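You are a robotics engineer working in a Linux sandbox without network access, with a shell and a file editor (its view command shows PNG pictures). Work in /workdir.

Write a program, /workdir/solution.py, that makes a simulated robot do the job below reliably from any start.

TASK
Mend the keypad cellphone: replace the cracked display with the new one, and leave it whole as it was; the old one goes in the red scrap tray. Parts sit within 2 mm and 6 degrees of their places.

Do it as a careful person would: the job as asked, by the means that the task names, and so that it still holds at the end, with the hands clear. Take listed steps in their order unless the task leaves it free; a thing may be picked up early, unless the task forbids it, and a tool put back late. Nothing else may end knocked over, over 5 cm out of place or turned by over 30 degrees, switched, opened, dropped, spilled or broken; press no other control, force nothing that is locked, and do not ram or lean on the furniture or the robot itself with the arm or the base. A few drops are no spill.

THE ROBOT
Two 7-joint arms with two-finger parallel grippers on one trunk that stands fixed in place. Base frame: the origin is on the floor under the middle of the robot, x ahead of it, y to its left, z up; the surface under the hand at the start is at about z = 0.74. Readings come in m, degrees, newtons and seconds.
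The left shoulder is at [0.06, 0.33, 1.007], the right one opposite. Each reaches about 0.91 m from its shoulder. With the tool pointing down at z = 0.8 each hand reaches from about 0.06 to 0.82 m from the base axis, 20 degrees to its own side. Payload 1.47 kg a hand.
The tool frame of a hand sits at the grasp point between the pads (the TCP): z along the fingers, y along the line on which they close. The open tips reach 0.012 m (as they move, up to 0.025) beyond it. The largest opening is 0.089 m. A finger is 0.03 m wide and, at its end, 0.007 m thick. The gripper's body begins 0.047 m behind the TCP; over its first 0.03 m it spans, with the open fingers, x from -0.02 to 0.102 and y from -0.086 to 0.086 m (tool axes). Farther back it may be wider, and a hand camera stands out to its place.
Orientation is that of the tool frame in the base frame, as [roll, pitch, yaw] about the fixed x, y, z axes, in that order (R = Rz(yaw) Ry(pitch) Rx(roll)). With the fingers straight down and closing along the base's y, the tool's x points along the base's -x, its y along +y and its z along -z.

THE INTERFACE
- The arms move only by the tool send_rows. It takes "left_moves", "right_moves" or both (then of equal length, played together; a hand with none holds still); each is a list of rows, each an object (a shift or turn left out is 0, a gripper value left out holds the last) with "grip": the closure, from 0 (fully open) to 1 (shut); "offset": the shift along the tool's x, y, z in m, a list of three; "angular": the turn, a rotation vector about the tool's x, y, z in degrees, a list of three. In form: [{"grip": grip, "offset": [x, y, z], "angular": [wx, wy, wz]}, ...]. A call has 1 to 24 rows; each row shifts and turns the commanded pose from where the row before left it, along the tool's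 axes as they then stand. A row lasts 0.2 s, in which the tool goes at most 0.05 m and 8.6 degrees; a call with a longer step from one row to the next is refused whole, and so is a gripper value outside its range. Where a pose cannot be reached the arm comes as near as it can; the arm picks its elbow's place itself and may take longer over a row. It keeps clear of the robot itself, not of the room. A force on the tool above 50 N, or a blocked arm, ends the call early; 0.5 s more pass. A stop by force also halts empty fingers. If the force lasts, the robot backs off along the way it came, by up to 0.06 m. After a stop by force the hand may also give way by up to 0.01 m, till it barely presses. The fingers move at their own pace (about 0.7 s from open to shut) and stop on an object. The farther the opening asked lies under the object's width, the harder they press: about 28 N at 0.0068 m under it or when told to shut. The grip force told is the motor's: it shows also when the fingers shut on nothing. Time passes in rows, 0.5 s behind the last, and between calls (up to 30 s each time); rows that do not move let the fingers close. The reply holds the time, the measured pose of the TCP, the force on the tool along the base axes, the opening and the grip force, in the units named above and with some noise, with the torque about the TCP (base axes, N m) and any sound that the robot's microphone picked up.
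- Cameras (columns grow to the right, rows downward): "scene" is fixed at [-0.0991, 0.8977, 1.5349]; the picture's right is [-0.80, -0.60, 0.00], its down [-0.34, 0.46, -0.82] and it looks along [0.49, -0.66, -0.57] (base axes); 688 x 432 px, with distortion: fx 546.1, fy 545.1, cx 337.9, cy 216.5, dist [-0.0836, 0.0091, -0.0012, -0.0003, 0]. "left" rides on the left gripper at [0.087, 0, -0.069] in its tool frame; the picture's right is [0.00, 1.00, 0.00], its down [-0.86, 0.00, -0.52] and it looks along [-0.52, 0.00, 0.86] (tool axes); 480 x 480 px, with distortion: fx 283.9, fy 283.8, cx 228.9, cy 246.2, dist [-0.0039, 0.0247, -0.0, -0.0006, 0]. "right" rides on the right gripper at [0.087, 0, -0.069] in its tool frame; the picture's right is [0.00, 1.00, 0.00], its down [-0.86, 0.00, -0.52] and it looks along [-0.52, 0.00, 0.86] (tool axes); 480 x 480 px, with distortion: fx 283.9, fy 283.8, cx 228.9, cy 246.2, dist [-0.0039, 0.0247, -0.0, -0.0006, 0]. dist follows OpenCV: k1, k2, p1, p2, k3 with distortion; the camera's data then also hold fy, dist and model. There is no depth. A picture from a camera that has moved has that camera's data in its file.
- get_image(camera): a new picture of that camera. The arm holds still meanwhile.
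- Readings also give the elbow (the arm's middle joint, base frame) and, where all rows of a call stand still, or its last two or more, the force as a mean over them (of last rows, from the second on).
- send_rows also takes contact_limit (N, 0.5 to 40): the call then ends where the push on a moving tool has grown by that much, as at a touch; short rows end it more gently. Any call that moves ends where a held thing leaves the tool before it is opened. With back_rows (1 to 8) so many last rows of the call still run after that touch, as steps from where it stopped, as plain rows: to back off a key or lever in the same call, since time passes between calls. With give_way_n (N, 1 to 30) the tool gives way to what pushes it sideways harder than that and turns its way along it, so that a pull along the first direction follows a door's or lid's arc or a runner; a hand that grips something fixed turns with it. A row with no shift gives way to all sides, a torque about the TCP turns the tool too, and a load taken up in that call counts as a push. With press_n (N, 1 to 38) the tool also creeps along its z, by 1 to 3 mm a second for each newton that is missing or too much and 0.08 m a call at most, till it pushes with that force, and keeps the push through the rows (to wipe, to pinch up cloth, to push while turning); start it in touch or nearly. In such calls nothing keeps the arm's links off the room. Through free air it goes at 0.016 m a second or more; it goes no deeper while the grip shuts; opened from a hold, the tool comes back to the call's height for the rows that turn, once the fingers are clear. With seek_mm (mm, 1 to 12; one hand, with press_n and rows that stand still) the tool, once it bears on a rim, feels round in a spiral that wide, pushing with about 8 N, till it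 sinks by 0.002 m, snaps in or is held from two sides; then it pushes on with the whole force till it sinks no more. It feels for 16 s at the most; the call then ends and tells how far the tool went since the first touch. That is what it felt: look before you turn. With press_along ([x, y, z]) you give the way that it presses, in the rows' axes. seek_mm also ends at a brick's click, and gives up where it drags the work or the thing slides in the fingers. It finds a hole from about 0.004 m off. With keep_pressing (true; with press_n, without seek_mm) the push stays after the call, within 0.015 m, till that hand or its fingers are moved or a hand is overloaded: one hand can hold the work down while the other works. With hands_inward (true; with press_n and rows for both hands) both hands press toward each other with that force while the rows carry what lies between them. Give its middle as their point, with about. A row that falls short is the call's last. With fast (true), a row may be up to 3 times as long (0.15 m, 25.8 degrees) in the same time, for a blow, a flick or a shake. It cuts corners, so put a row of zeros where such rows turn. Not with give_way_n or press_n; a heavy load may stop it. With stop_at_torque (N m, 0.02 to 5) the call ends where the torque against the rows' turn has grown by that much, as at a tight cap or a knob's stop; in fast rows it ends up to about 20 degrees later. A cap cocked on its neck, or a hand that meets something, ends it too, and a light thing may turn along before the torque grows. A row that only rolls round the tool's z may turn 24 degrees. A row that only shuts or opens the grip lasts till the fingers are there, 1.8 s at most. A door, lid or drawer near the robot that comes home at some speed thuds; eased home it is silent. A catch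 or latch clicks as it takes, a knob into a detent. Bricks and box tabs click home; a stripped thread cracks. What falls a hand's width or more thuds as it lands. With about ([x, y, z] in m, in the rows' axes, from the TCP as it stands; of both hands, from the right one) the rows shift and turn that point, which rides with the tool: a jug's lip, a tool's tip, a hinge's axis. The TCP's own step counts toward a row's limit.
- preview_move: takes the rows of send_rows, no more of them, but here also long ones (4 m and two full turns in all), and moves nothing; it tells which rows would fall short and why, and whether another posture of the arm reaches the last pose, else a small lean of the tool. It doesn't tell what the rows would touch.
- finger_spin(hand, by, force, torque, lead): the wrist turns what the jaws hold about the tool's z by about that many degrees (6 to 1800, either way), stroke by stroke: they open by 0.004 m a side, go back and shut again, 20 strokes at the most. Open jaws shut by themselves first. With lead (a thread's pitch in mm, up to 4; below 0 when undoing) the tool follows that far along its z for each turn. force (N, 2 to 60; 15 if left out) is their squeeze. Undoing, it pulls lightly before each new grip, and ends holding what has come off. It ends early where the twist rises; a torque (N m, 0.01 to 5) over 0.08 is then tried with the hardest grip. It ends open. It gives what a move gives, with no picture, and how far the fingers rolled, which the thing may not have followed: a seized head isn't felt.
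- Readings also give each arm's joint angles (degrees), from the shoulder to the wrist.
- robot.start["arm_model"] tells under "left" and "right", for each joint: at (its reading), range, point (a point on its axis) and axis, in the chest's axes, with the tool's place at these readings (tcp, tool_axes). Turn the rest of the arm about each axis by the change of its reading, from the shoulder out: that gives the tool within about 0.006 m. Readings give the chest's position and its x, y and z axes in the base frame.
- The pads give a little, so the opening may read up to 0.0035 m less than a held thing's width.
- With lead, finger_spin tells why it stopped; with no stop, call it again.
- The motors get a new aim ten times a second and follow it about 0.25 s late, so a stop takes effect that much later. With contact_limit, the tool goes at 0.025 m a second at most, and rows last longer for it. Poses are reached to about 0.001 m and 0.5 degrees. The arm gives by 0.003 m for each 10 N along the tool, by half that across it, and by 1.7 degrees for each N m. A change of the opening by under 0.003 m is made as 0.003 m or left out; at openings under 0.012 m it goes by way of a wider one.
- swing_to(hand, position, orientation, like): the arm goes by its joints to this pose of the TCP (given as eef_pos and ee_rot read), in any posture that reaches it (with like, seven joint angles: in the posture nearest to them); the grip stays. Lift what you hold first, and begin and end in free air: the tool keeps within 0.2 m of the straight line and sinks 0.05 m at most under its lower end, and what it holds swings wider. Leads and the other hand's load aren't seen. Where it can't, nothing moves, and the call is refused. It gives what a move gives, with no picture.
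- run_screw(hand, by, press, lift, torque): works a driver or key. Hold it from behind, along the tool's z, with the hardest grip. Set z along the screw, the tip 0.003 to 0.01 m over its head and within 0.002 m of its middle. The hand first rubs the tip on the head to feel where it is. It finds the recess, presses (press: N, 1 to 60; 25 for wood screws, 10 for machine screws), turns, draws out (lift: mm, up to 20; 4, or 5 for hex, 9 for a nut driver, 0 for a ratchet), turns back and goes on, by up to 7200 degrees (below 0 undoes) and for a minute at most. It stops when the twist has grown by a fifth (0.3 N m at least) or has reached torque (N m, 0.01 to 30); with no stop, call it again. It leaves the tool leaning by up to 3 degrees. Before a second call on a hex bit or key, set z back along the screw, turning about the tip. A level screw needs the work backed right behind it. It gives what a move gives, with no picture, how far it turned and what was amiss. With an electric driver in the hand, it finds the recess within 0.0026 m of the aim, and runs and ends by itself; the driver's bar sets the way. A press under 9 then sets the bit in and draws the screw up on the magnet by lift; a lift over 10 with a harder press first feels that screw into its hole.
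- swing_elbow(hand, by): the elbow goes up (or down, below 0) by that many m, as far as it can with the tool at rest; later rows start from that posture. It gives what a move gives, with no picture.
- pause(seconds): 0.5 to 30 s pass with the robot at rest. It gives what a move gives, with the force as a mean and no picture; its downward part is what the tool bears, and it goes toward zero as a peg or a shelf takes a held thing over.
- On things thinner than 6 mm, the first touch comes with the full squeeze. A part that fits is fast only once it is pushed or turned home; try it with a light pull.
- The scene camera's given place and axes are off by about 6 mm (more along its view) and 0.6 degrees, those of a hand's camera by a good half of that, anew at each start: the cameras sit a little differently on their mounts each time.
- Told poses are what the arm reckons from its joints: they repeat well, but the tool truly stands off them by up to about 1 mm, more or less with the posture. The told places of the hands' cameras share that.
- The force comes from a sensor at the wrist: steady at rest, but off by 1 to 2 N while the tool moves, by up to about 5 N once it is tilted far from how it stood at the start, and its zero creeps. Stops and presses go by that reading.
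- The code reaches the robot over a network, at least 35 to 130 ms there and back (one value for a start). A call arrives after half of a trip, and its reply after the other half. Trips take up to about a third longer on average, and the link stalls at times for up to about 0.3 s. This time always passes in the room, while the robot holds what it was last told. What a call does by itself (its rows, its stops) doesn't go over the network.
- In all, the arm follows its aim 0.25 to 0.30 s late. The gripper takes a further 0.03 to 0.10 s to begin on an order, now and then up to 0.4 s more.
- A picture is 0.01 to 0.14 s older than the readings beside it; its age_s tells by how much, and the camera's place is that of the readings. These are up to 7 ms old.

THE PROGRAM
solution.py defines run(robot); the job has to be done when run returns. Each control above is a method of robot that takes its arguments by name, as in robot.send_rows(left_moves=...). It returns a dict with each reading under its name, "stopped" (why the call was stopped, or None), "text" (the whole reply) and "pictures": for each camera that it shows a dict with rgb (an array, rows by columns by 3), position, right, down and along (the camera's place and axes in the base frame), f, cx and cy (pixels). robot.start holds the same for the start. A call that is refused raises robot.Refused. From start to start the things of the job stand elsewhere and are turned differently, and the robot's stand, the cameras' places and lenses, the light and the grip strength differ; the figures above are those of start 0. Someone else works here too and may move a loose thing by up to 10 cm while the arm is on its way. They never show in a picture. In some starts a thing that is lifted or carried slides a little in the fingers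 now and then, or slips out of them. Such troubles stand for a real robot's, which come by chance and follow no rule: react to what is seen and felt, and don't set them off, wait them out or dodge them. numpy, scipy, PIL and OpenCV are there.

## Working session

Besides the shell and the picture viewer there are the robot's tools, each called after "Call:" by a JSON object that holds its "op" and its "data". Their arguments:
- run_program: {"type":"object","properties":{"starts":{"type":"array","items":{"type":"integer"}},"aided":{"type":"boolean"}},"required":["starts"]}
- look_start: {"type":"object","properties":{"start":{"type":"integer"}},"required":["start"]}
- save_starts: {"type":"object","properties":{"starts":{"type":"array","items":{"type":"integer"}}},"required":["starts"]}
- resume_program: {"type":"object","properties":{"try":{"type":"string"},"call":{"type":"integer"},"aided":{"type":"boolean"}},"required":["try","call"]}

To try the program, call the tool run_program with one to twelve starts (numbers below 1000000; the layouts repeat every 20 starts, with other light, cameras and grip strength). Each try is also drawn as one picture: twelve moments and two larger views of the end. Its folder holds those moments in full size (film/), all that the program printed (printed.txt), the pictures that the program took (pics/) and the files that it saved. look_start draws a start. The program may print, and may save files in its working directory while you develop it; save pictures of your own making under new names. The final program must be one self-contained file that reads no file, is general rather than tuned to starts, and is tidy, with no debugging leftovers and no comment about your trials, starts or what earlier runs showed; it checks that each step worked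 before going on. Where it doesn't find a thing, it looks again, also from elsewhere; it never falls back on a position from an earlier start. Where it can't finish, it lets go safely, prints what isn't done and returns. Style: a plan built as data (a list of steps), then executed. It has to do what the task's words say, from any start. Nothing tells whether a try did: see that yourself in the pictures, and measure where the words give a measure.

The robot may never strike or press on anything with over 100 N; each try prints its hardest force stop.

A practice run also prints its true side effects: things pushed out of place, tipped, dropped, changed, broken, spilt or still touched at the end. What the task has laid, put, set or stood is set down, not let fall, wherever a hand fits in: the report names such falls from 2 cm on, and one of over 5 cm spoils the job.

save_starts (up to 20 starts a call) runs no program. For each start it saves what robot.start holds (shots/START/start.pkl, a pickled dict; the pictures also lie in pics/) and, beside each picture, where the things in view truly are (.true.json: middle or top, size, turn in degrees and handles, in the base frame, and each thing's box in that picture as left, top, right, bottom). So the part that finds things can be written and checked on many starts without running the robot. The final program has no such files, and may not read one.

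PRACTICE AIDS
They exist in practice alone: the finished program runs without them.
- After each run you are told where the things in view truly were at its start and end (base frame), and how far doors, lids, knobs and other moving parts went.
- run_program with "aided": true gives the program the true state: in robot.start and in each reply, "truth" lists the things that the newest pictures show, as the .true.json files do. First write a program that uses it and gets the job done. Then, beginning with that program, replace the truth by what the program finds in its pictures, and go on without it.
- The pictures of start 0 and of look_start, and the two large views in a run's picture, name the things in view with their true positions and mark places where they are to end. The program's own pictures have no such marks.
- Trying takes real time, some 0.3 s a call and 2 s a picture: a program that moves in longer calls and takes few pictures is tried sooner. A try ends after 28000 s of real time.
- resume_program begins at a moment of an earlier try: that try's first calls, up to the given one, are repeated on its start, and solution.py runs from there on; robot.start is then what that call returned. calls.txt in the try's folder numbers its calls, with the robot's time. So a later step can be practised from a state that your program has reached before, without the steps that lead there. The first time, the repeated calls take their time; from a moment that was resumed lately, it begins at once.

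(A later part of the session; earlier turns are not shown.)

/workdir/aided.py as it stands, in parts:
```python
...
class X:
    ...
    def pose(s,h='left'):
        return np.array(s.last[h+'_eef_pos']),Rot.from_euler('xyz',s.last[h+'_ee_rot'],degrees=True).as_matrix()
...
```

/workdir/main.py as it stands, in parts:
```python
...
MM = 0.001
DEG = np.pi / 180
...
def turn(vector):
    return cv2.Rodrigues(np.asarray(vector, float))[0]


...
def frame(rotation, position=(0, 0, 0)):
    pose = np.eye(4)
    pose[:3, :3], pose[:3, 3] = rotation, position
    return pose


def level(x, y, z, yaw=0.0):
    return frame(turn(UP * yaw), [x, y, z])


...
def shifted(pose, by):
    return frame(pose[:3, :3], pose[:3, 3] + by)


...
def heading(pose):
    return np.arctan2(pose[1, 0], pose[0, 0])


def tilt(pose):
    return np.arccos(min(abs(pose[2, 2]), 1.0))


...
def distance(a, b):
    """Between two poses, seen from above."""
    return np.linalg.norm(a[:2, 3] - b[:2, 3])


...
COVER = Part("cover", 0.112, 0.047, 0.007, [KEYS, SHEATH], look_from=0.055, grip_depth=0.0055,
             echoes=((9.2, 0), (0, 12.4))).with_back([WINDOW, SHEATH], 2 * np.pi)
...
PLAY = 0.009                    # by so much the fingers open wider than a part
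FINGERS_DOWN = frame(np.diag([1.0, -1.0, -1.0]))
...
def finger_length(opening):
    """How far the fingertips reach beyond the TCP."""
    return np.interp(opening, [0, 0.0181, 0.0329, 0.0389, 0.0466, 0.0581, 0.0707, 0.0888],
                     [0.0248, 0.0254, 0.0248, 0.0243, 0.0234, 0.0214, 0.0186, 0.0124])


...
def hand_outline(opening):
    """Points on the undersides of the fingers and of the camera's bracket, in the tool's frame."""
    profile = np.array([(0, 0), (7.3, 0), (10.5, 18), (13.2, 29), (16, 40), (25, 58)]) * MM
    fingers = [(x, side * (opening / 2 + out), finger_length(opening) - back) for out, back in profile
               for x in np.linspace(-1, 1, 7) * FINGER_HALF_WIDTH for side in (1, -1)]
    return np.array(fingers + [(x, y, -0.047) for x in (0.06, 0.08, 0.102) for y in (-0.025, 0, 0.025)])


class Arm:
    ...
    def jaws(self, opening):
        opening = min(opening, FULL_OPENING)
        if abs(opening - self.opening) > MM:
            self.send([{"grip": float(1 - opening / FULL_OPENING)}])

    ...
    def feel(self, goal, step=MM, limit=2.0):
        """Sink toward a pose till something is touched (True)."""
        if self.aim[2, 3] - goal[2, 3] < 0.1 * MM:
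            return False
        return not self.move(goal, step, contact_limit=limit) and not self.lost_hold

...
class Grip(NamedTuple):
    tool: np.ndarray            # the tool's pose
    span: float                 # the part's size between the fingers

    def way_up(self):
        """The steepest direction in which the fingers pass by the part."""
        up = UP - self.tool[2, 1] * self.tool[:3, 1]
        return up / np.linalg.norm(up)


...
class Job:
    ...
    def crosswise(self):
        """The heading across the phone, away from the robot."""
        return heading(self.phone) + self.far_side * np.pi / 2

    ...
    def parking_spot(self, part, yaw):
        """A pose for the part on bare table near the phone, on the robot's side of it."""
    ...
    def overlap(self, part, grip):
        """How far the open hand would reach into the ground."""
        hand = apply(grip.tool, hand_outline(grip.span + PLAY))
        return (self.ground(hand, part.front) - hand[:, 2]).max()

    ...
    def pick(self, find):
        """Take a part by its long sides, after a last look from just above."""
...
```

```bash
cd /workdir && sed -n 860,1267p main.py
```

```text
        def inside(pose, length, width):
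            local = apply(np.linalg.inv(levelled(pose)), points)[:, :2]
            return (abs(local) < np.array([length, width]) / 2 + MM).all(1)

        tops = [inside(self.phone, length * MM, width * MM) * height * MM for length, width, height in HOLDER]
        for part, pose in self.where.items():
            if part is not but and not self.on_phone(pose):
                solid = inside(pose, part.length, part.width)
                if part is TRAY:
                    solid &= ~inside(pose, part.length - 0.012, part.width - 0.012)
                tops.append(solid * (pose[2, 3] - self.table))
        return self.table + np.max(tops, 0)

    # ---- handling

    def overlap(self, part, grip):
        """How far the open hand would reach into the ground."""
        hand = apply(grip.tool, hand_outline(grip.span + PLAY))
        return (self.ground(hand, part.front) - hand[:, 2]).max()

    def failures(self, grip):
        return sum(agree(grip.tool, other.tool, 6 * MM, 20 * DEG) for other in self.failed)

    def cramped(self, find):
        """Whether the hand can't take a part in the usual way."""
        grip = usual_grip(find.face, find.pose)
        return (tilt(find.pose) > 22 * DEG or self.failures(grip) > 1
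                or not self.on_phone(find.pose) and self.overlap(find.face, grip) > 1.2 * MM)

    def grips(self, part, pose):
        """The grips on a part's sides or ends that leave the hand room, each with its merit."""
        for closing, along, span, side in ((pose[:3, 1], pose[:3, 0], part.width, part.length),
                                           (pose[:3, 0], pose[:3, 1], part.length, part.width)):
            if span + PLAY > FULL_OPENING or abs(closing[2]) > 0.5:
                continue
            ahead = np.cross(closing, UP) / np.linalg.norm(closing[:2])
            if ahead @ (self.phone[:3, 0] + self.far_side * self.phone[:3, 1]) < 0:
                ahead, closing = -ahead, -closing
            axes = np.column_stack([ahead, closing, np.cross(ahead, closing)])
            core = pose[:3, 3] - 0.7 * part.height * pose[:3, 2]
            line = core + np.arange(-side / 2 + 3 * MM, side / 2 - 3 * MM, MM)[:, None] * along
            for pitch, offset in product((0, 14, -14, 28, -28), np.linspace(-0.65, 0.65, 21)):
                tips = frame(axes @ turn([0, pitch * DEG, 0]), core + offset * side * along)
                grip = Grip(tips @ level(0, 0, finger_length(span)) @ FINGERS_DOWN, span)
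                rise = max(self.overlap(part, grip) + 0.6 * MM, -6 * MM)
                grip = grip._replace(tool=shifted(grip.tool, rise * grip.way_up()))
                x, _, z = apply(np.linalg.inv(grip.tool), line).T
                held = MM * np.sum((abs(x) < FINGER_HALF_WIDTH) & (z < finger_length(span)) & (z > 0))
                if held > 5 * MM and self.overlap(part, grip) < 0:
                    askew = np.arccos(min(tips[:3, 2] @ pose[:3, 2], 1))
                    yield grip, min(held / 0.02, 1) - 0.4 * (abs(offset) + askew + tilt(tips) / 2)

    def move_clear(self, find):
        """Take a cramped part wherever the hand has room, and lay it on bare table."""
        part, pose = find.face, upright(find.pose)
        self.fallen.add(part.front)
        grip, _ = max(self.grips(part, pose), key=lambda g: g[1] - self.failures(g[0]), default=(None, 0))
        if not grip:
            raise Setback(f"the fingers have no room round the {part.name}")
        spot = self.parking_spot(part.front, heading(pose))
        self.hover(part, grip, 0.02)
        self.close_on(part, pose, grip)
        tool = level(0, 0, 0, heading(grip.tool)) @ FINGERS_DOWN
        tool = shifted(tool, spot[:3, 3] - (tool @ self.grasp)[:3, 3])
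        self.set_down(at_height(tool, self.table + self.underhang(tool)) @ self.grasp)
        self.fallen.add(part.front)

    def turn_over(self, find):
        """Pass a part that lies face down to the other hand, which lays it down face up."""
        part, back = find.face.front, find.face
        spot = self.parking_spot(part, heading(self.phone))
        self.pick(find)
        meeting = frame(turn([-90 * DEG * self.arm.side, 0, 0]), [0.36, 0, self.table + 0.2])
        self.go(at_height(self.arm.aim, meeting[2, 3]))
        self.go(self.tool_for(meeting), rest=2)
        self.arm.settle(self.arm.aim)

        grip = level(-back.grip_x, 0, finger_length(part.width) - part.height - 1.5 * MM, np.pi) @ FINGERS_DOWN
        tool = meeting @ frame(turn([np.pi, 0, 0]), -UP * part.height) @ grip
        self.other.jaws(part.width + 0.016)
        for goal, step in ((tool @ level(0, 0, -0.06), 0.03), (tool, 0.01)):
            if not self.other.move(goal, step, rest=2):
                raise Setback("the other hand didn't get there")
        self.other.settle(tool)
        self.other.jaws(part.width - 8 * MM)
        if abs(self.other.opening - part.width) > 2.5 * MM:
            raise Setback(f"the other hand missed the {part.name}")

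        self.arm.jaws(part.width + 0.016)
        self.arm, self.other = self.other, self.arm
        self.held, self.grasp, self.origin = part, np.linalg.inv(grip), spot @ grip
        self.make_room()
        self.go(at_height(self.origin, meeting[2, 3]))
        self.go(at_height(self.origin, self.carry_height()))
        self.set_down(spot)
        self.fallen.add(part)
        self.change_back()

    def change_back(self):
        """The working hand takes over again."""
        if self.arm.hand != WORKING_HAND:
            self.arm.move(at_height(self.arm.aim, self.table + 0.25))
            self.arm, self.other = self.other, self.arm
            self.other.step_aside()

    def make_ready(self, part, find=None, any_face=False):
        """Find a part so that it can be picked up: if need be it is moved clear or turned over."""
        for _ in range(5):
            find = find or self.locate(part)
            if self.cramped(find):
                self.move_clear(find)
            elif find.face is part or any_face:
                return find
            else:
                self.turn_over(find)
            find = None
        raise Setback(f"the {part.name} doesn't come to lie well")

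    def hover(self, part, grip, height):
        """Bring the open fingers to some way over a grip."""
        above = shifted(grip.tool, height * grip.way_up())
        self.travel(shifted(above, max(self.table + 0.075 - above[2, 3], 0) * grip.way_up()))
        self.arm.jaws(grip.span + PLAY)
        if self.arm.feel(above, 5 * MM, 5.0):
            self.failed.append(grip)
            raise Setback(f"something is in the way over the {part.name}")
        self.go(above, rest=1)

    def pick(self, find):
        """Take a part by its long sides, after a last look from just above."""
        part = find.face
        self.hover(part, usual_grip(part, find.pose), part.grip_depth + 6 * MM)
        last = self.arm.look()
        pose = upright(fit_lying([*find.views, last], part, find.pose, self.floors(part))[0])
        if fit([last], part, pose, HELD)[1] < MATCH / 2:
            self.failed.append(usual_grip(part, pose))
            raise Setback(f"the {part.name} has been moved")
        if part in self.untouched and agree(pose, self.seat[part], 1.5 * MM, 1.5 * DEG):
            self.seat[part] = pose
        self.untouched.discard(part)
        grip = usual_grip(part, pose)
        self.go(shifted(grip.tool, (part.grip_depth + 2 * MM) * grip.way_up()), 0.01)
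        self.close_on(part, pose, grip)

    def close_on(self, part, pose, grip):
        """Feel down round a part, shut the fingers on it and lift it."""
        arm, tool = self.arm, grip.tool
        self.failed.append(grip)
        arm.settle(arm.aim)
        if arm.feel(tool):
            short = arm.pose[2, 3] - tool[2, 3]
            if short > 1.5 * MM:
                raise Setback(f"the fingers met something before they were round the {part.name}")
            tool = shifted(tool, max(short + 0.8 * MM, 0) * grip.way_up())
            self.go(tool)
        arm.settle(tool)
        grasp, self.origin = np.linalg.inv(arm.pose) @ pose, arm.aim
        arm.jaws(grip.span - 8 * MM)
        if abs(arm.opening - grip.span) > 2.5 * MM:
            raise Setback(f"the fingers missed the {part.name}")
        self.failed.clear()
        self.held, self.span, self.grasp = part, grip.span, grasp
        self.go(shifted(arm.aim, UP * 0.02), 2 * MM)
        self.go(at_height(arm.aim, self.carry_height()), 0.01)

    def check_grasp(self, view):
        """See how the part lies in the fingers now."""
        part, expected = self.held, self.arm.pose @ self.grasp
        guesses = [expected @ level(x * MM, 0, z * MM) for x in (0, -4, 4, -8, 8) for z in (0, -3)]
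        pose, share = max((fit([view], part, g, SLID) for g in guesses), key=lambda f: f[1])
        steady, steady_share = fit([view], part, expected, HELD)
        if max(share, steady_share) < MATCH * 0.7:
            raise Setback(f"the {part.name} doesn't lie in the fingers as it should")
        if steady_share >= share - DOUBT:
            pose = steady
        self.grasp = np.linalg.inv(self.arm.pose) @ pose

    def tool_for(self, pose):
        return pose @ np.linalg.inv(self.grasp)

    def release(self):
        self.arm.jaws(self.span + PLAY)
        self.let_go(tidily=True)
        self.go(shifted(self.arm.aim, UP * 0.015), 5 * MM)

    def lower(self, tool, slack):
        """From carrying height, feel down to where the tool should meet the ground under its part."""
        self.go(shifted(tool, UP * slack), 0.01)
        touched = self.arm.feel_down(tool[2, 3] - 8 * MM)
        self.check_hold()
        if not touched or self.arm.pose[2, 3] > tool[2, 3] + 0.015:
            raise Setback(f"the ground under the {self.held.name} isn't where it should be")

    def set_down(self, pose):
        tool = self.arm.leaned_to_reach(self.tool_for(pose))
        self.travel(at_height(tool, self.table + CARRY + self.underhang(tool)))
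        self.lower(tool, 0.022)
        self.release()

    def bring_to_seat(self, seat, tolerance):
        """Carry the held part to just over its seat and lower it till it touches."""
        arm = self.arm
        self.travel(at_height(self.tool_for(seat), self.carry_height()))
        self.check_grasp(arm.look())
        self.go(shifted(self.tool_for(seat), UP * 6 * MM), 0.01, rest=2)
        self.check_grasp(arm.look())
        tool = self.tool_for(seat)
        self.go(shifted(tool, UP * 3 * MM), 0.01)
        arm.settle(arm.aim, tolerance)
        touched = arm.feel_down(tool[2, 3] - 4 * MM)
        self.check_hold()
        if not touched:
            raise Setback(f"the {self.held.name} didn't meet its seat")
        return tool

    def recover(self):
        """Make the hand empty and free: a part that it holds goes back where it came from."""
        arm = self.arm
        self.other.jaws(FULL_OPENING)
        self.other.step_aside()
        if self.held and arm.opening > self.span - 4 * MM:
            height = max(arm.aim[2, 3], self.carry_height())
            arm.move(at_height(arm.aim, height), 0.01)
            arm.move(at_height(self.origin, height), 0.02)
            arm.feel_down(self.origin[2, 3] - 0.015)
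        if self.held:
            arm.jaws(self.span + PLAY)
            self.let_go(tidily=False)
        elif arm.aim[2, 3] < self.table + 0.07:
            arm.jaws(min(arm.opening + 0.015, FULL_OPENING))
        arm.escape(at_height(arm.aim, max(arm.aim[2, 3], self.table + 0.09)))
        self.change_back()

    # ---- the steps

    def make_room(self):
        if not self.other.step_aside():
            raise Setback("the other hand is in the way")

    def glimpse_phone(self):
        """The cover's rough pose, from the first pictures or else from stations over the table."""
        middle, floors = level(0.48, 0, 0), [self.table + SHELL]
        if COVER not in self.where:
            for arm in (self.arm, self.other):
                for find in search([View(self.robot.start["pictures"][arm.hand])], COVER, middle, 0.25, floors):
                    return levelled(find.pose)
        for x, y in ((0.45, -0.12), (0.45, 0.05), (0.45, -0.25), (0.55, -0.12), (0.35, -0.12), (0.45, 0.2)):
            self.travel(self.camera_over(level(x, y, 0, -90 * DEG), 0, 0, self.table + 0.31))
            for find in search([self.arm.look()], COVER, level(x, y + 0.1, 0), 0.25, floors):
                return levelled(find.pose)
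        raise Setback("the phone isn't to be seen")

    def measure_phone(self):
        """Find the phone, feel its height, and calibrate the hand's camera on its keypad."""
        arm = self.arm
        arm.mount = np.zeros(6)
        cover = self.where[COVER] = self.glimpse_phone()
        sightings = []
        for x, yaw, height in ((0, 0, 0.16), (0, -50, 0.07), (0, 40, 0.07), (0, 0, 0.045), (-0.035, 0, 0.055)):
            self.travel(cover @ level(x, 0, height, yaw * DEG) @ FINGERS_DOWN)
            view = arm.look()
            rotations = [turn(UP * (heading(cover) + 2 * DEG * k)) for k in range(-3, 4)]
            guesses = rough_matches(view, COVER, cover[:3, 3], 0.02, rotations)
            pose, share = max((fit([view], COVER, g, ANYHOW) for g in [cover, *guesses]), key=lambda f: f[1])
            if share > 0.85:
                sightings.append(Sighting(view, COVER, pose, 1.2))
                cover = levelled(pose)
        if len(sightings) < 4:
            raise Setback("the phone isn't seen well enough")
        _, cover = calibrate(sightings, cover)

        opening = 0.032         # the fingers then come down beside the window
        arm.jaws(opening)
        self.travel(cover @ level(DISPLAY_X, 0, finger_length(opening) + 0.015) @ FINGERS_DOWN)
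        if not arm.feel_down(arm.aim[2, 3] - 0.03):
            raise Setback("the phone wasn't felt")
        top = arm.pose[2, 3] - finger_length(opening)
        self.go(shifted(arm.aim, UP * 0.02), 0.01)
        arm.mount, cover = calibrate(sightings, at_height(cover, top))
        self.table = top - COVER_TOP
        self.phone = cover
        for part, x in ((COVER, 0), (RETAINER, DISPLAY_X), (OLD, DISPLAY_X)):
            self.seat[part] = self.where[part] = cover @ level(x, 0, SHELL + part.height - COVER_TOP)
        self.untouched = set(self.seat)
        self.far_side = np.sign(cover[:2, 1] @ cover[:2, 3])

    def take_stock(self, *parts):
        """See that these are there before the phone is taken apart."""
        for x in (0.22, 0.02):
            view = self.overview(x)
            for part in (p for p in parts if p not in self.where):
                for find in self.search([view], [part], self.phone @ level(x - 0.14, 0, 0), 0.25)[:1]:
                    self.where[part] = find.pose
        for part in (p for p in parts if p not in self.where):
            self.locate(part)

    def on_phone(self, pose):
        return pose[2, 3] > self.table + SHELL - 5 * MM and distance(pose, self.phone) < 0.09

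    def take_off(self, part):
        """Pull a part off the phone and lay it on the table, face up and with room round it."""
        find = self.make_ready(part)
        if find.pose[2, 3] > self.table + part.height + 2.5 * MM:
            spot = self.parking_spot(part, self.crosswise() if part is COVER else heading(self.phone))
            self.pick(find)
            self.set_down(spot)
            if self.on_phone(self.locate(part).pose):
                raise Setback(f"the {part.name} is still on the phone")

    def in_tray(self, pose):
        x, y, z = apply(np.linalg.inv(self.where[TRAY]), pose[:3, 3])
        return abs(x) < TRAY.length / 2 - 0.008 and abs(y) < TRAY.width / 2 - 0.008 and z < -0.004

    def scrap(self, part):
        """Lay a part in the scrap tray."""
        self.locate(TRAY)
        find = self.locate(part)
        if self.in_tray(find.pose):
            return
        self.pick(self.make_ready(part, find, any_face=True))
        self.set_down(at_height(self.locate(TRAY).pose, self.table + TRAY_FLOOR + part.height))
        self.locate(TRAY)
        if not self.in_tray(self.locate(part).pose):
            raise Setback(f"the {part.name} isn't in the tray")

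    def between_ribs(self, find):
        seat, pose = self.seat[OLD], find.pose
        return (find.face is NEW and self.on_phone(pose)
                and agree(at_height(pose, seat[2, 3]), seat, 0.9 * MM, 1.4 * DEG))

    def lay_in(self, part):
        """Lay a display between the ribs of the phone."""
        find = self.locate(part)
        if self.between_ribs(find):
            return
        self.pick(self.make_ready(part, find))
        tool = self.bring_to_seat(self.seat[OLD], 0.25 * MM)
        self.arm.settle(at_height(tool, self.arm.pose[2, 3]), 0.25 * MM)
        if self.arm.pose[2, 3] > tool[2, 3] + 0.5 * MM:
            self.arm.feel_down(tool[2, 3] - MM)
        self.release()
        if not self.between_ribs(self.locate(part)):
            raise Setback(f"the {part.name} doesn't lie between the ribs")

    def snap_on(self, part):
        """Put a part on its seat and press it home: first in the grip, if need be then from above."""
        arm, seat = self.arm, self.seat[part]
        if part is RETAINER and (part in self.fallen or self.on_phone(self.where[part])):
            self.take_off(RETAINER)     # it may have shifted the display
            self.lay_in(NEW)
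        self.pick(self.make_ready(part))
        arm.clicked = False
        self.bring_to_seat(seat, 0.4 * MM)
        arm.press(17)
        self.release()
        pose = self.locate(part).pose
        if not arm.clicked and agree(pose, seat, 3 * MM, 5 * DEG):
            opening = 0.023
            arm.jaws(opening)
            self.travel(seat @ level(0, 0, finger_length(opening) + 5 * MM) @ FINGERS_DOWN)
            arm.settle(arm.aim)
            arm.feel_down(arm.aim[2, 3] - 0.01)
            arm.press(40)
            self.go(shifted(arm.aim, UP * 0.015), 5 * MM)
            pose = self.locate(part).pose
        if not arm.clicked or not agree(pose, seat, 1.8 * MM, 3 * DEG):
            raise Setback(f"the {part.name} hasn't snapped home")

    def withdraw(self):
        self.go(at_height(self.arm.aim, max(self.arm.aim[2, 3], self.table + 0.2)))
        self.arm.jaws(FULL_OPENING)


PLAN = [
    ("move the other hand aside", Job.make_room, ()),
    ("measure the phone", Job.measure_phone, ()),
    ("find the new display and the scrap tray", Job.take_stock, (NEW, TRAY)),
    ("take off the cover", Job.take_off, (COVER,)),
    ("take off the retainer", Job.take_off, (RETAINER,)),
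    ("put the cracked display in the scrap tray", Job.scrap, (OLD,)),
    ("lay in the new display", Job.lay_in, (NEW,)),
    ("snap on the retainer", Job.snap_on, (RETAINER,)),
    ("snap on the cover", Job.snap_on, (COVER,)),
    ("take the hand away", Job.withdraw, ()),
]
ATTEMPTS = 7


def attempt(job, name, action, arguments):
    """Try a step once; where it fails, say why and free the hands."""
    try:
        action(job, *arguments)
        return True
    except (Setback, job.robot.Refused) as trouble:
        print(f"{name}: {trouble}")
    with suppress(job.robot.Refused):
        job.recover()
    return False


def run(robot):
    job = Job(robot)
    for number, step in enumerate(PLAN):
        if not any(attempt(job, *step) for _ in range(ATTEMPTS)):
            attempt(job, *PLAN[-1])
            print("Not done: " + "; ".join(name for name, _, _ in PLAN[number:-1]))
            return
    print("The phone is mended.")
```

```bash
cd /workdir && cp main.py main_v4.py && cat > edit6.py <<'EOF'
s = open('main.py').read()
def rep(a, b, n=1):
    global s
    assert s.count(a) == n, (s.count(a), a)
    s = s.replace(a, b)

rep('''    span: float                 # the part's size between the fingers

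    def way_up''', '''    span: float                 # the part's size between the fingers
    play: float = PLAY          # by so much the fingers open wider
    slack: float = 1.5 * MM     # so much higher up they would still hold it

    def way_up''')
rep('''hand_outline(grip.span + PLAY))''', '''hand_outline(grip.span + grip.play))''')
rep('''        self.arm.jaws(grip.span + PLAY)
        if self.arm.feel(above''', '''        self.arm.jaws(grip.span + grip.play)
        if self.arm.feel(above''')
rep('''            for pitch, offset in product((0, 14, -14, 28, -28), np.linspace(-0.65, 0.65, 21)):
                tips = frame(axes @ turn([0, pitch * DEG, 0]), core + offset * side * along)
                grip = Grip(tips @ level(0, 0, finger_length(span)) @ FINGERS_DOWN, span)
                rise = max(self.overlap(part, grip) + 0.6 * MM, -6 * MM)
                grip = grip._replace(tool=shifted(grip.tool, rise * grip.way_up()))
''', '''            for play, pitch, offset in product((PLAY, PLAY / 2), (0, 14, -14, 28, -28),
                                               np.linspace(-0.65, 0.65, 21)):
                tips = frame(axes @ turn([0, pitch * DEG, 0]), core + offset * side * along)
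                grip = Grip(tips @ level(0, 0, finger_length(span)) @ FINGERS_DOWN, span, play)
                rise = max(self.overlap(part, grip) + 0.6 * MM, -6 * MM)
                grip = grip._replace(tool=shifted(grip.tool, rise * grip.way_up()),
                                     slack=grip.slack + max(-rise, 0))
''')
rep('''                    yield grip, min(held / 0.02, 1) - 0.4 * (abs(offset) + askew + tilt(tips) / 2)
''', '''                    awkward = abs(offset) + askew + tilt(tips) / 2 + (play < PLAY)
                    yield grip, min(held / 0.02, 1) - 0.4 * awkward
''')
rep('''            if short > 1.5 * MM:''', '''            if short > grip.slack:''')
rep('''        if find.pose[2, 3] > self.table + part.height + 2.5 * MM:
            spot = self.parking_spot(part, self.crosswise() if part is COVER else heading(self.phone))
            self.pick(find)''', '''        spot = self.parking_spot(part, self.crosswise() if part is COVER else heading(self.phone))
        if distance(find.pose, spot) > 0.03:
            self.pick(find)''')
rep('ATTEMPTS = 7', 'ATTEMPTS = 10')
open('main.py', 'w').write(s)
EOF
python3 edit6.py && cat mk.sh && cat drophook.py && cat devhook.py | head -80 && cat sum.sh lg.sh && ./mk.sh && python3 -c "import solution"
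```

```text
#!/bin/bash
cat main.py devhook.py > solution.py
if [ -n "$1" ]; then echo "SEED=$1" >> solution.py; cat drophook.py >> solution.py; fi

# ---- development only: let go of a part at a random point of a carry, to practise the recovery
_mv0=Arm.move; _dropped=set(); P_DROP=0.8
def _dmove(self,goal,step=0.03,rest=0,**o):
    j=_J['job']
    if 'rng' not in _J: _J['rng']=np.random.default_rng(int(j.robot.start['pictures']['left']['rgb'].sum())+SEED)
    rng=_J['rng']
    if j.held and self is j.arm and distance(self.aim,goal)>0.075 and _J['step'] not in _dropped:
        _dropped.add(_J['step'])
        if rng.random()<P_DROP:
            a=self.aim; w=j.span; name=j.held.name
            f=rng.uniform(0.08,0.55) if 'take off' in _J['step'] else rng.uniform(0.5,0.92) if 'snap' in _J['step'] else rng.uniform(0.1,0.9)
            shift=goal[:3,3]-a[:3,3]; spin=turn_vector(a[:3,:3].T@goal[:3,:3])
            n=int(np.ceil(max(np.linalg.norm(shift)/0.02,np.linalg.norm(spin)/(7*DEG))))
            k=int(f*n); fr=f*n-k
            steps=([fr/n] if fr>0.02 else [])+[1/n]*k; m=len(steps); steps+=[1/n]*min(2,n-k-1)+[0]
            rows=[]; done=0
            for i,s in enumerate(steps):
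                r={"offset":(shift@a[:3,:3]@turn(spin*done)*s).tolist(),"angular":(spin*s/DEG).tolist()}; done+=s
                if i>=m: r['grip']=1-(w+0.004)/FULL_OPENING
                rows.append(r)
            self.send(rows); self.send([{"grip":1-(w-0.008)/FULL_OPENING}])
            v=self.look(); d=pickle.load(open('v%03d.pkl'%v.n,'rb'))
            for t in d['truth'] or []:
                if name in t['name'] and 'centre' in t: log('DEVDROP',name,'f%.2f'%f,(rel(j.phone,level(*t['centre'],t['yaw']*DEG))[[0,1,2,5]]+[0,0,40,0]).round(),'tilt',t['tilt'])
            self.aim=self.pose; self.lost_hold=True; self.stopped='dev drop'
            return False
    return _mv0(self,goal,step,rest,**o)
Arm.move=_dmove


# ======== development hooks (not part of the final program)
import pickle, time as _time, traceback
np.set_printoptions(precision=2,suppress=True,linewidth=200)
LOG=open('log.txt','w'); _J={}
def log(*a):
    LOG.write(' '.join(str(x) for x in a)+'\n'); LOG.flush()
_print=print
def print(*a):
    log('PRINT',*a); _print(*a)
def rel(A,B):
    D=np.linalg.inv(A)@B; return np.concatenate([D[:3,3]*1000,turn_vector(D[:3,:3])/DEG])
def ps(T): return None if T is None else '%s y%.2f t%.1f'%(T[:3,3]*1000,heading(T)/DEG,tilt(T)/DEG)
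def _wrap(cls,name,after):
    f=getattr(cls,name)
    def g(self,*a,**k):
        r=f(self,*a,**k); after(self,r,*a,**k); return r
    setattr(cls,name,g)
def _note(self,r,reply):
    _J['n']=_J.get('n',-2)+1; _J['t']=reply.get('time')
    ex=[l[:110] for l in reply.get('text','').split('\n') if l and not l.startswith(('left','right','chest','time','stops so')) and 'as much as' not in l]
    if ex and _J['n']>0: log('    [%d] t%s'%(_J['n'],_J['t']),ex,'w',self.opening,'F',self.force)
_wrap(Arm,'note',_note)
def _look(self):
    g=self.robot.get_image(camera=self.hand); p=g['pictures'][self.hand]; _J['n']+=1
    view=View(p,self.mount); self.pose=view.told@np.linalg.inv(self.camera)
    d=dict(p); d['mount']=self.mount; d['truth']=g.get('truth'); d['pose']=self.pose; d['w']=self.opening
    pickle.dump(d,open('v%03d.pkl'%_J['n'],'wb')); view.n=_J['n']
    return view
Arm.look=_look
_fit=fit; _last=[]; _two=[]
def fit(views,part,guess,spread,*a):
    r=_fit(views,part,guess,spread,*a); _last.append(r[1]); return r
_fl=fit_lying
def fit_lying(views,part,guess,floors):
    r=_fl(views,part,guess,floors); _two.append(r[1]); return r
_pk=Job.pick
def _pick(self,find):
    log('   pick',find.face.name,'back'*(find.face is not find.face.front),ps(find.pose)); _pk(self,find); log('   picked d',rel(find.pose,self.origin@self.grasp))
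Job.pick=_pick
_se=search
def search(views,part,*a):
    _two.clear(); R=_se(views,part,*a); r=R[0].pose if R else None; j=_J['job']; _two.sort(reverse=True)
    log('   see v%s'%getattr(views[0],'n','-'),part.name+' back'*(part is not part.front),'x%d'%len(views),ps(r),len(R),'q%.2f'%R[0].share if R else '',np.array(_two[:3]),
        ('seat '+str(rel(j.seat.get(part,j.seat.get(OLD)),r)[[0,1,2,5]])) if r is not None and part is not TRAY and j.seat and j.on_phone(r) else ''); return R
_co=Job.close_on; _mc=Job.move_clear
def _move_clear(self,f):
    log('   clear',f.face.name,'back'*(f.face is not f.face.front),'at',rel(self.phone,levelled(f.pose))[[0,1,2,5]].round()+[0,0,40,0],'tilt %.0f'%(tilt(f.pose)/DEG))
    def co(part,pose,grip):
        log('   clear grip span %.0f'%(grip.span*1000),'tool in part',rel(pose,grip.tool@level(0,0,finger_length(grip.span))@FINGERS_DOWN).round(),'hand tilt %.0f yaw %.0f'%(tilt(grip.tool)/DEG,heading(grip.tool)/DEG)); _co(self,part,pose,grip)
    self.close_on=co
    try: _mc(self,f)
    finally: del self.close_on
Job.move_clear=_move_clear
_to=Job.turn_over
def _turn(self,f):
    log('   turn over'); _to(self,f); log('   turned')
Job.turn_over=_turn
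_cg=Job.check_grasp
def _check_grasp(self,view):
    g=self.grasp; _last.clear()
    try: _cg(self,view)
    finally: log('   grasp v%s'%view.n,rel(g,self.grasp),'q slid %.2f held %.2f'%(max(_last[:-1]),_last[-1]),'w',self.arm.opening)
Job.check_grasp=_check_grasp
_wrap(Arm,'feel',lambda s,r,g,*a:log('   feel',r,'z %.1f to %.1f'%(s.pose[2,3]*1000,g[2,3]*1000),s.force) if r or not a else 0)
_wrap(Job,'bring_to_seat',lambda s,r,seat,tol:log('   at seat',rel(seat,s.arm.pose@s.grasp),s.arm.force))
_cal=calibrate
def calibrate(*a):
    m,c=_cal(*a); log('   phone',ps(c),'mount',m[:3]*1000,m[3:]/DEG); return m,c
_wrap(Job,'parking_spot',lambda s,r,p,y:log('   spot',rel(s.phone,r)[:2]))
_mv=Arm.move; _pr=Arm.press
def _press(self,limit):
    fs=[]
    def mv(*a,**k):
        r=_mv(self,*a,**k); fs.append('%.0f/%.0f/%.0f@%.1f'%(*self.force,self.pose[2,3]*1000%100)); return r
    self.move=mv; _pr(self,limit); del self.move; log('   press',limit,self.clicked,' '.join(fs[-5:]),'w',self.opening)
Arm.press=_press
_jw=Arm.jaws
def _jaws(self,o):
#!/bin/bash
for d in $(ls -dt runs/* | head -$1 | sort); do echo "=== $d"; grep -E "${2:-DEVDROP|PRINT|clear|turn|spot}" $d/log.txt | grep -v "slipped out" | cut -c1-${3:-140} | head -${4:-40}; done
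#!/bin/bash
# lg.sh N [pattern]: condensed logs of the last N runs
for d in $(ls -d runs/* | tail -$1); do echo "=== $d"; grep -E "${2:-PRINT|stopped|thud|Error}" $d/log.txt | cut -c1-${3:-170}; done
```

```bash
cd /workdir && ./mk.sh 3 && echo ok
```

```text
ok
```

Call:
{"op": "run_program", "data": {"starts": [1,3,4,8,9,11], "aided": true}}

```text
start 1: the program ran to its end; ended at 886 s after 538 calls; force stops 0; side effects: none; picture: runs/035_start1/film.png
truly, at the start (base frame, m): new display middle [0.489, 0.165, 0.755], turned -90.0 degrees; steel display retainer middle [0.558, -0.007, 0.775], turned -90.0 degrees; blue keypad cover middle [0.558, -0.033, 0.777], turned -90.0 degrees; cracked display middle [0.558, -0.007, 0.775], turned -90.0 degrees; red scrap tray top [0.563, -0.201, 0.744], turned -90.0 degrees; teal spray cap middle [0.428, 0.282, 0.758], turned 90.0 degrees; red scrap tray middle [0.563, -0.201, 0.752], turned -90.0 degrees; small parts board middle [0.561, 0.165, 0.746], turned -90.0 degrees; screen spray bottle middle [0.573, 0.28, 0.797], turned -90.0 degrees; black spray nozzle middle [0.493, 0.285, 0.748], turned 90.0 degrees; keypad cellphone leaflet middle [0.82, -0.012, 0.873], turned -100.0 degrees
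truly, at the end (base frame, m): new display middle [0.489, 0.165, 0.755], turned -90.0 degrees; steel display retainer middle [0.458, 0.009, 0.742], turned -90.0 degrees; blue keypad cover middle [0.416, -0.138, 0.744], turned 0.0 degrees; cracked display middle [0.558, -0.064, 0.775], turned -90.0 degrees; red scrap tray top [0.563, -0.201, 0.744], turned -90.0 degrees; red scrap tray middle [0.563, -0.201, 0.752], turned -90.0 degrees; keypad cellphone leaflet middle [0.82, -0.012, 0.873], turned -100.0 degrees; small parts board middle [0.561, 0.165, 0.746], turned -90.0 degrees; screen spray bottle middle [0.573, 0.28, 0.797], turned -90.0 degrees; black spray nozzle middle [0.493, 0.285, 0.748], turned 90.0 degrees; teal spray cap middle [0.428, 0.282, 0.758], turned 90.0 degrees
take off the cover: the cover slipped out of the fingers
take off the cover: the cover slipped out of the fingers
take off the retainer: the retainer slipped out of the fingers
put the cracked display in the scrap tray: the cracked display slipped out of the fingers
put the cracked display in the scrap tray: the fingers missed the cracked display
put the cracked display in the scrap tray: the fingers missed the cracked display
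put the cracked display in the scrap tray: the cracked display slipped out of the fingers
put the cracked display in the scrap tray: the fingers missed the cracked display
put the cracked display in the scrap tray: the fingers missed the cracked display
put the cracked display in the scrap tray: the hand didn't get where it should (None)
put the cracked display in the scrap tray: the hand didn't get where it should (None)
put the cracked display in the scrap tray: the fingers missed the cracked display
put the cracked display in the scrap tray: the fingers missed the cracked display
Not done: put the cracked display in the scrap tray; lay in the new display; snap on the retainer; snap on the cover

start 3: the program ran to its end; ended at 414 s after 297 calls; force stops 0; side effects: none; picture: runs/035_start3/film.png
truly, at the start (base frame, m): new display middle [0.354, 0.187, 0.755], turned -93.0 degrees; steel display retainer middle [0.408, 0.043, 0.775], turned -90.0 degrees; blue keypad cover middle [0.408, 0.017, 0.777], turned -90.0 degrees; cracked display middle [0.408, 0.043, 0.775], turned -90.0 degrees; red scrap tray top [0.413, -0.151, 0.744], turned -90.0 degrees; screen spray bottle middle [0.423, 0.33, 0.797], turned -90.0 degrees; small parts board middle [0.425, 0.183, 0.746], turned -93.0 degrees; red scrap tray middle [0.413, -0.151, 0.752], turned -90.0 degrees; black spray nozzle middle [0.343, 0.335, 0.748], turned 90.0 degrees; teal spray cap middle [0.278, 0.332, 0.758], turned 90.0 degrees; keypad cellphone leaflet middle [0.664, 0.081, 0.873], turned -92.0 degrees
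truly, at the end (base frame, m): new display middle [0.408, 0.043, 0.775], turned -90.0 degrees; steel display retainer middle [0.408, 0.043, 0.775], turned -90.0 degrees; blue keypad cover middle [0.408, 0.017, 0.777], turned -90.0 degrees; cracked display middle [0.413, -0.151, 0.746], turned -91.0 degrees; red scrap tray top [0.413, -0.151, 0.744], turned -90.0 degrees; small parts board middle [0.425, 0.183, 0.746], turned -93.0 degrees; keypad cellphone leaflet middle [0.664, 0.081, 0.873], turned -92.0 degrees; red scrap tray middle [0.413, -0.151, 0.752], turned -90.0 degrees; screen spray bottle middle [0.423, 0.33, 0.797], turned -90.0 degrees; black spray nozzle middle [0.343, 0.335, 0.748], turned 90.0 degrees; teal spray cap middle [0.278, 0.332, 0.758], turned 90.0 degrees
snap on the cover: the cover slipped out of the fingers
The phone is mended.

start 4: the program ran to its end; ended at 1146 s after 602 calls; force stops 0; side effects: none; picture: runs/035_start4/film.png
truly, at the start (base frame, m): new display middle [0.355, 0.175, 0.755], turned -88.0 degrees; steel display retainer middle [0.508, 0.043, 0.775], turned -90.0 degrees; blue keypad cover middle [0.508, 0.017, 0.777], turned -90.0 degrees; cracked display middle [0.508, 0.043, 0.775], turned -90.0 degrees; red scrap tray top [0.513, -0.151, 0.744], turned -90.0 degrees; small parts board middle [0.427, 0.178, 0.746], turned -88.0 degrees; screen spray bottle middle [0.523, 0.33, 0.797], turned -90.0 degrees; teal spray cap middle [0.378, 0.332, 0.758], turned 90.0 degrees; black spray nozzle middle [0.443, 0.335, 0.748], turned 90.0 degrees; red scrap tray middle [0.513, -0.151, 0.752], turned -90.0 degrees; keypad cellphone leaflet middle [0.758, 0.036, 0.873], turned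 -86.0 degrees
truly, at the end (base frame, m): new display middle [0.508, 0.043, 0.775], turned -90.0 degrees; steel display retainer middle [0.508, 0.043, 0.775], turned -90.0 degrees; blue keypad cover middle [0.508, 0.017, 0.777], turned -90.0 degrees; cracked display middle [0.513, -0.15, 0.746], turned -90.0 degrees; small parts board middle [0.427, 0.178, 0.746], turned -88.0 degrees; keypad cellphone leaflet middle [0.758, 0.036, 0.873], turned -86.0 degrees; red scrap tray middle [0.513, -0.151, 0.752], turned -90.0 degrees; screen spray bottle middle [0.523, 0.33, 0.797], turned -90.0 degrees; black spray nozzle middle [0.443, 0.335, 0.748], turned 90.0 degrees; teal spray cap middle [0.378, 0.332, 0.758], turned 90.0 degrees
take off the retainer: the retainer slipped out of the fingers
lay in the new display: the new display slipped out of the fingers
snap on the retainer: the retainer slipped out of the fingers
snap on the retainer: the fingers missed the retainer
snap on the cover: the cover slipped out of the fingers
snap on the cover: the cover slipped out of the fingers
snap on the cover: the cover slipped out of the fingers
The phone is mended.

start 8: the program ran to its end; ended at 1221 s after 657 calls; force stops 0; side effects: none; picture: runs/035_start8/film.png
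truly, at the start (base frame, m): new display middle [0.382, 0.139, 0.755], turned -88.0 degrees; steel display retainer middle [0.458, -0.007, 0.775], turned -90.0 degrees; blue keypad cover middle [0.458, -0.033, 0.777], turned -90.0 degrees; cracked display middle [0.458, -0.007, 0.775], turned -90.0 degrees; red scrap tray top [0.463, -0.201, 0.744], turned -90.0 degrees; screen spray bottle middle [0.473, 0.28, 0.797], turned -90.0 degrees; red scrap tray middle [0.463, -0.201, 0.752], turned -90.0 degrees; teal spray cap middle [0.328, 0.282, 0.758], turned 90.0 degrees; small parts board middle [0.454, 0.141, 0.746], turned -88.0 degrees; black spray nozzle middle [0.393, 0.285, 0.748], turned 90.0 degrees
truly, at the end (base frame, m): new display middle [0.458, -0.007, 0.775], turned -90.0 degrees; steel display retainer middle [0.458, -0.007, 0.775], turned -90.0 degrees; blue keypad cover middle [0.458, -0.033, 0.777], turned -90.0 degrees; cracked display middle [0.463, -0.2, 0.746], turned 90.0 degrees; red scrap tray top [0.463, -0.201, 0.744], turned -90.0 degrees; small parts board middle [0.454, 0.141, 0.746], turned -88.0 degrees; red scrap tray middle [0.463, -0.201, 0.752], turned -90.0 degrees; keypad cellphone leaflet middle [0.725, -0.045, 0.873], turned -98.0 degrees; screen spray bottle middle [0.473, 0.28, 0.797], turned -90.0 degrees; black spray nozzle middle [0.393, 0.285, 0.748], turned 90.0 degrees; teal spray cap middle [0.328, 0.282, 0.758], turned 90.0 degrees
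take off the cover: the cover slipped out of the fingers
take off the retainer: the retainer slipped out of the fingers
put the cracked display in the scrap tray: the cracked display slipped out of the fingers
lay in the new display: the new display slipped out of the fingers
snap on the retainer: the retainer slipped out of the fingers
snap on the retainer: the retainer has been moved
snap on the cover: the cover slipped out of the fingers
The phone is mended.

start 9: the program ran to its end; ended at 332 s after 195 calls; force stops 0; side effects: none; picture: runs/035_start9/film.png
truly, at the start (base frame, m): new display middle [0.34, 0.078, 0.755], turned -79.0 degrees; steel display retainer middle [0.408, -0.057, 0.775], turned -90.0 degrees; blue keypad cover middle [0.408, -0.083, 0.777], turned -90.0 degrees; cracked display middle [0.408, -0.057, 0.775], turned -90.0 degrees; red scrap tray top [0.413, -0.251, 0.744], turned -90.0 degrees; screen spray bottle middle [0.423, 0.23, 0.797], turned -90.0 degrees; small parts board middle [0.41, 0.092, 0.746], turned -79.0 degrees; red scrap tray middle [0.413, -0.251, 0.752], turned -90.0 degrees; keypad cellphone leaflet middle [0.669, -0.038, 0.873], turned -82.0 degrees; black spray nozzle middle [0.343, 0.235, 0.748], turned 90.0 degrees; teal spray cap middle [0.278, 0.232, 0.758], turned 90.0 degrees
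truly, at the end (base frame, m): new display middle [0.34, 0.078, 0.755], turned -79.0 degrees; steel display retainer middle [0.353, -0.042, 0.742], turned -91.0 degrees; blue keypad cover middle [0.29, -0.089, 0.744], turned 0.0 degrees; cracked display middle [0.408, -0.057, 0.775], turned -90.0 degrees; red scrap tray top [0.413, -0.251, 0.744], turned -90.0 degrees; small parts board middle [0.41, 0.092, 0.746], turned -79.0 degrees; red scrap tray middle [0.413, -0.251, 0.752], turned -90.0 degrees; screen spray bottle middle [0.423, 0.23, 0.797], turned -90.0 degrees; teal spray cap middle [0.278, 0.232, 0.758], turned 90.0 degrees; keypad cellphone leaflet middle [0.669, -0.038, 0.873], turned -82.0 degrees; black spray nozzle middle [0.343, 0.235, 0.748], turned 90.0 degrees
take off the cover: the cover slipped out of the fingers
take off the retainer: the retainer slipped out of the fingers
take off the retainer: the fingers have no room round the retainer
take off the retainer: the fingers have no room round the retainer
take off the retainer: the fingers have no room round the retainer
take off the retainer: the fingers have no room round the retainer
take off the retainer: the fingers have no room round the retainer
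take off the retainer: the fingers have no room round the retainer
take off the retainer: the fingers have no room round the retainer
take off the retainer: the fingers have no room round the retainer
take off the retainer: the fingers have no room round the retainer
Not done: take off the retainer; put the cracked display in the scrap tray; lay in the new display; snap on the retainer; snap on the cover

start 11: the program ran to its end; ended at 1241 s after 678 calls; force stops 0; side effects: none; picture: runs/035_start11/film.png
truly, at the start (base frame, m): new display middle [0.366, 0.179, 0.755], turned -101.0 degrees; steel display retainer middle [0.408, 0.043, 0.775], turned -90.0 degrees; blue keypad cover middle [0.408, 0.017, 0.777], turned -90.0 degrees; cracked display middle [0.408, 0.043, 0.775], turned -90.0 degrees; red scrap tray top [0.413, -0.151, 0.744], turned -90.0 degrees; small parts board middle [0.437, 0.166, 0.746], turned -101.0 degrees; screen spray bottle middle [0.423, 0.33, 0.797], turned -90.0 degrees; red scrap tray middle [0.413, -0.151, 0.752], turned -90.0 degrees; black spray nozzle middle [0.343, 0.335, 0.748], turned 90.0 degrees; keypad cellphone leaflet middle [0.686, 0.019, 0.873], turned -89.0 degrees; teal spray cap middle [0.278, 0.332, 0.758], turned 90.0 degrees
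truly, at the end (base frame, m): new display middle [0.408, 0.043, 0.775], turned -90.0 degrees; steel display retainer middle [0.408, 0.043, 0.775], turned -90.0 degrees; blue keypad cover middle [0.408, 0.017, 0.777], turned -90.0 degrees; cracked display middle [0.412, -0.151, 0.746], turned -90.0 degrees; red scrap tray top [0.413, -0.151, 0.744], turned -90.0 degrees; small parts board middle [0.437, 0.166, 0.746], turned -101.0 degrees; red scrap tray middle [0.413, -0.151, 0.752], turned -90.0 degrees; keypad cellphone leaflet middle [0.686, 0.019, 0.873], turned -89.0 degrees; screen spray bottle middle [0.423, 0.33, 0.797], turned -90.0 degrees; black spray nozzle middle [0.343, 0.335, 0.748], turned 90.0 degrees; teal spray cap middle [0.278, 0.332, 0.758], turned 90.0 degrees
take off the cover: the cover slipped out of the fingers
take off the retainer: the retainer slipped out of the fingers
put the cracked display in the scrap tray: the cracked display slipped out of the fingers
lay in the new display: the new display slipped out of the fingers
snap on the retainer: the retainer slipped out of the fingers
snap on the retainer: the fingers have no room round the retainer
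snap on the cover: the cover slipped out of the fingers
The phone is mended.
```

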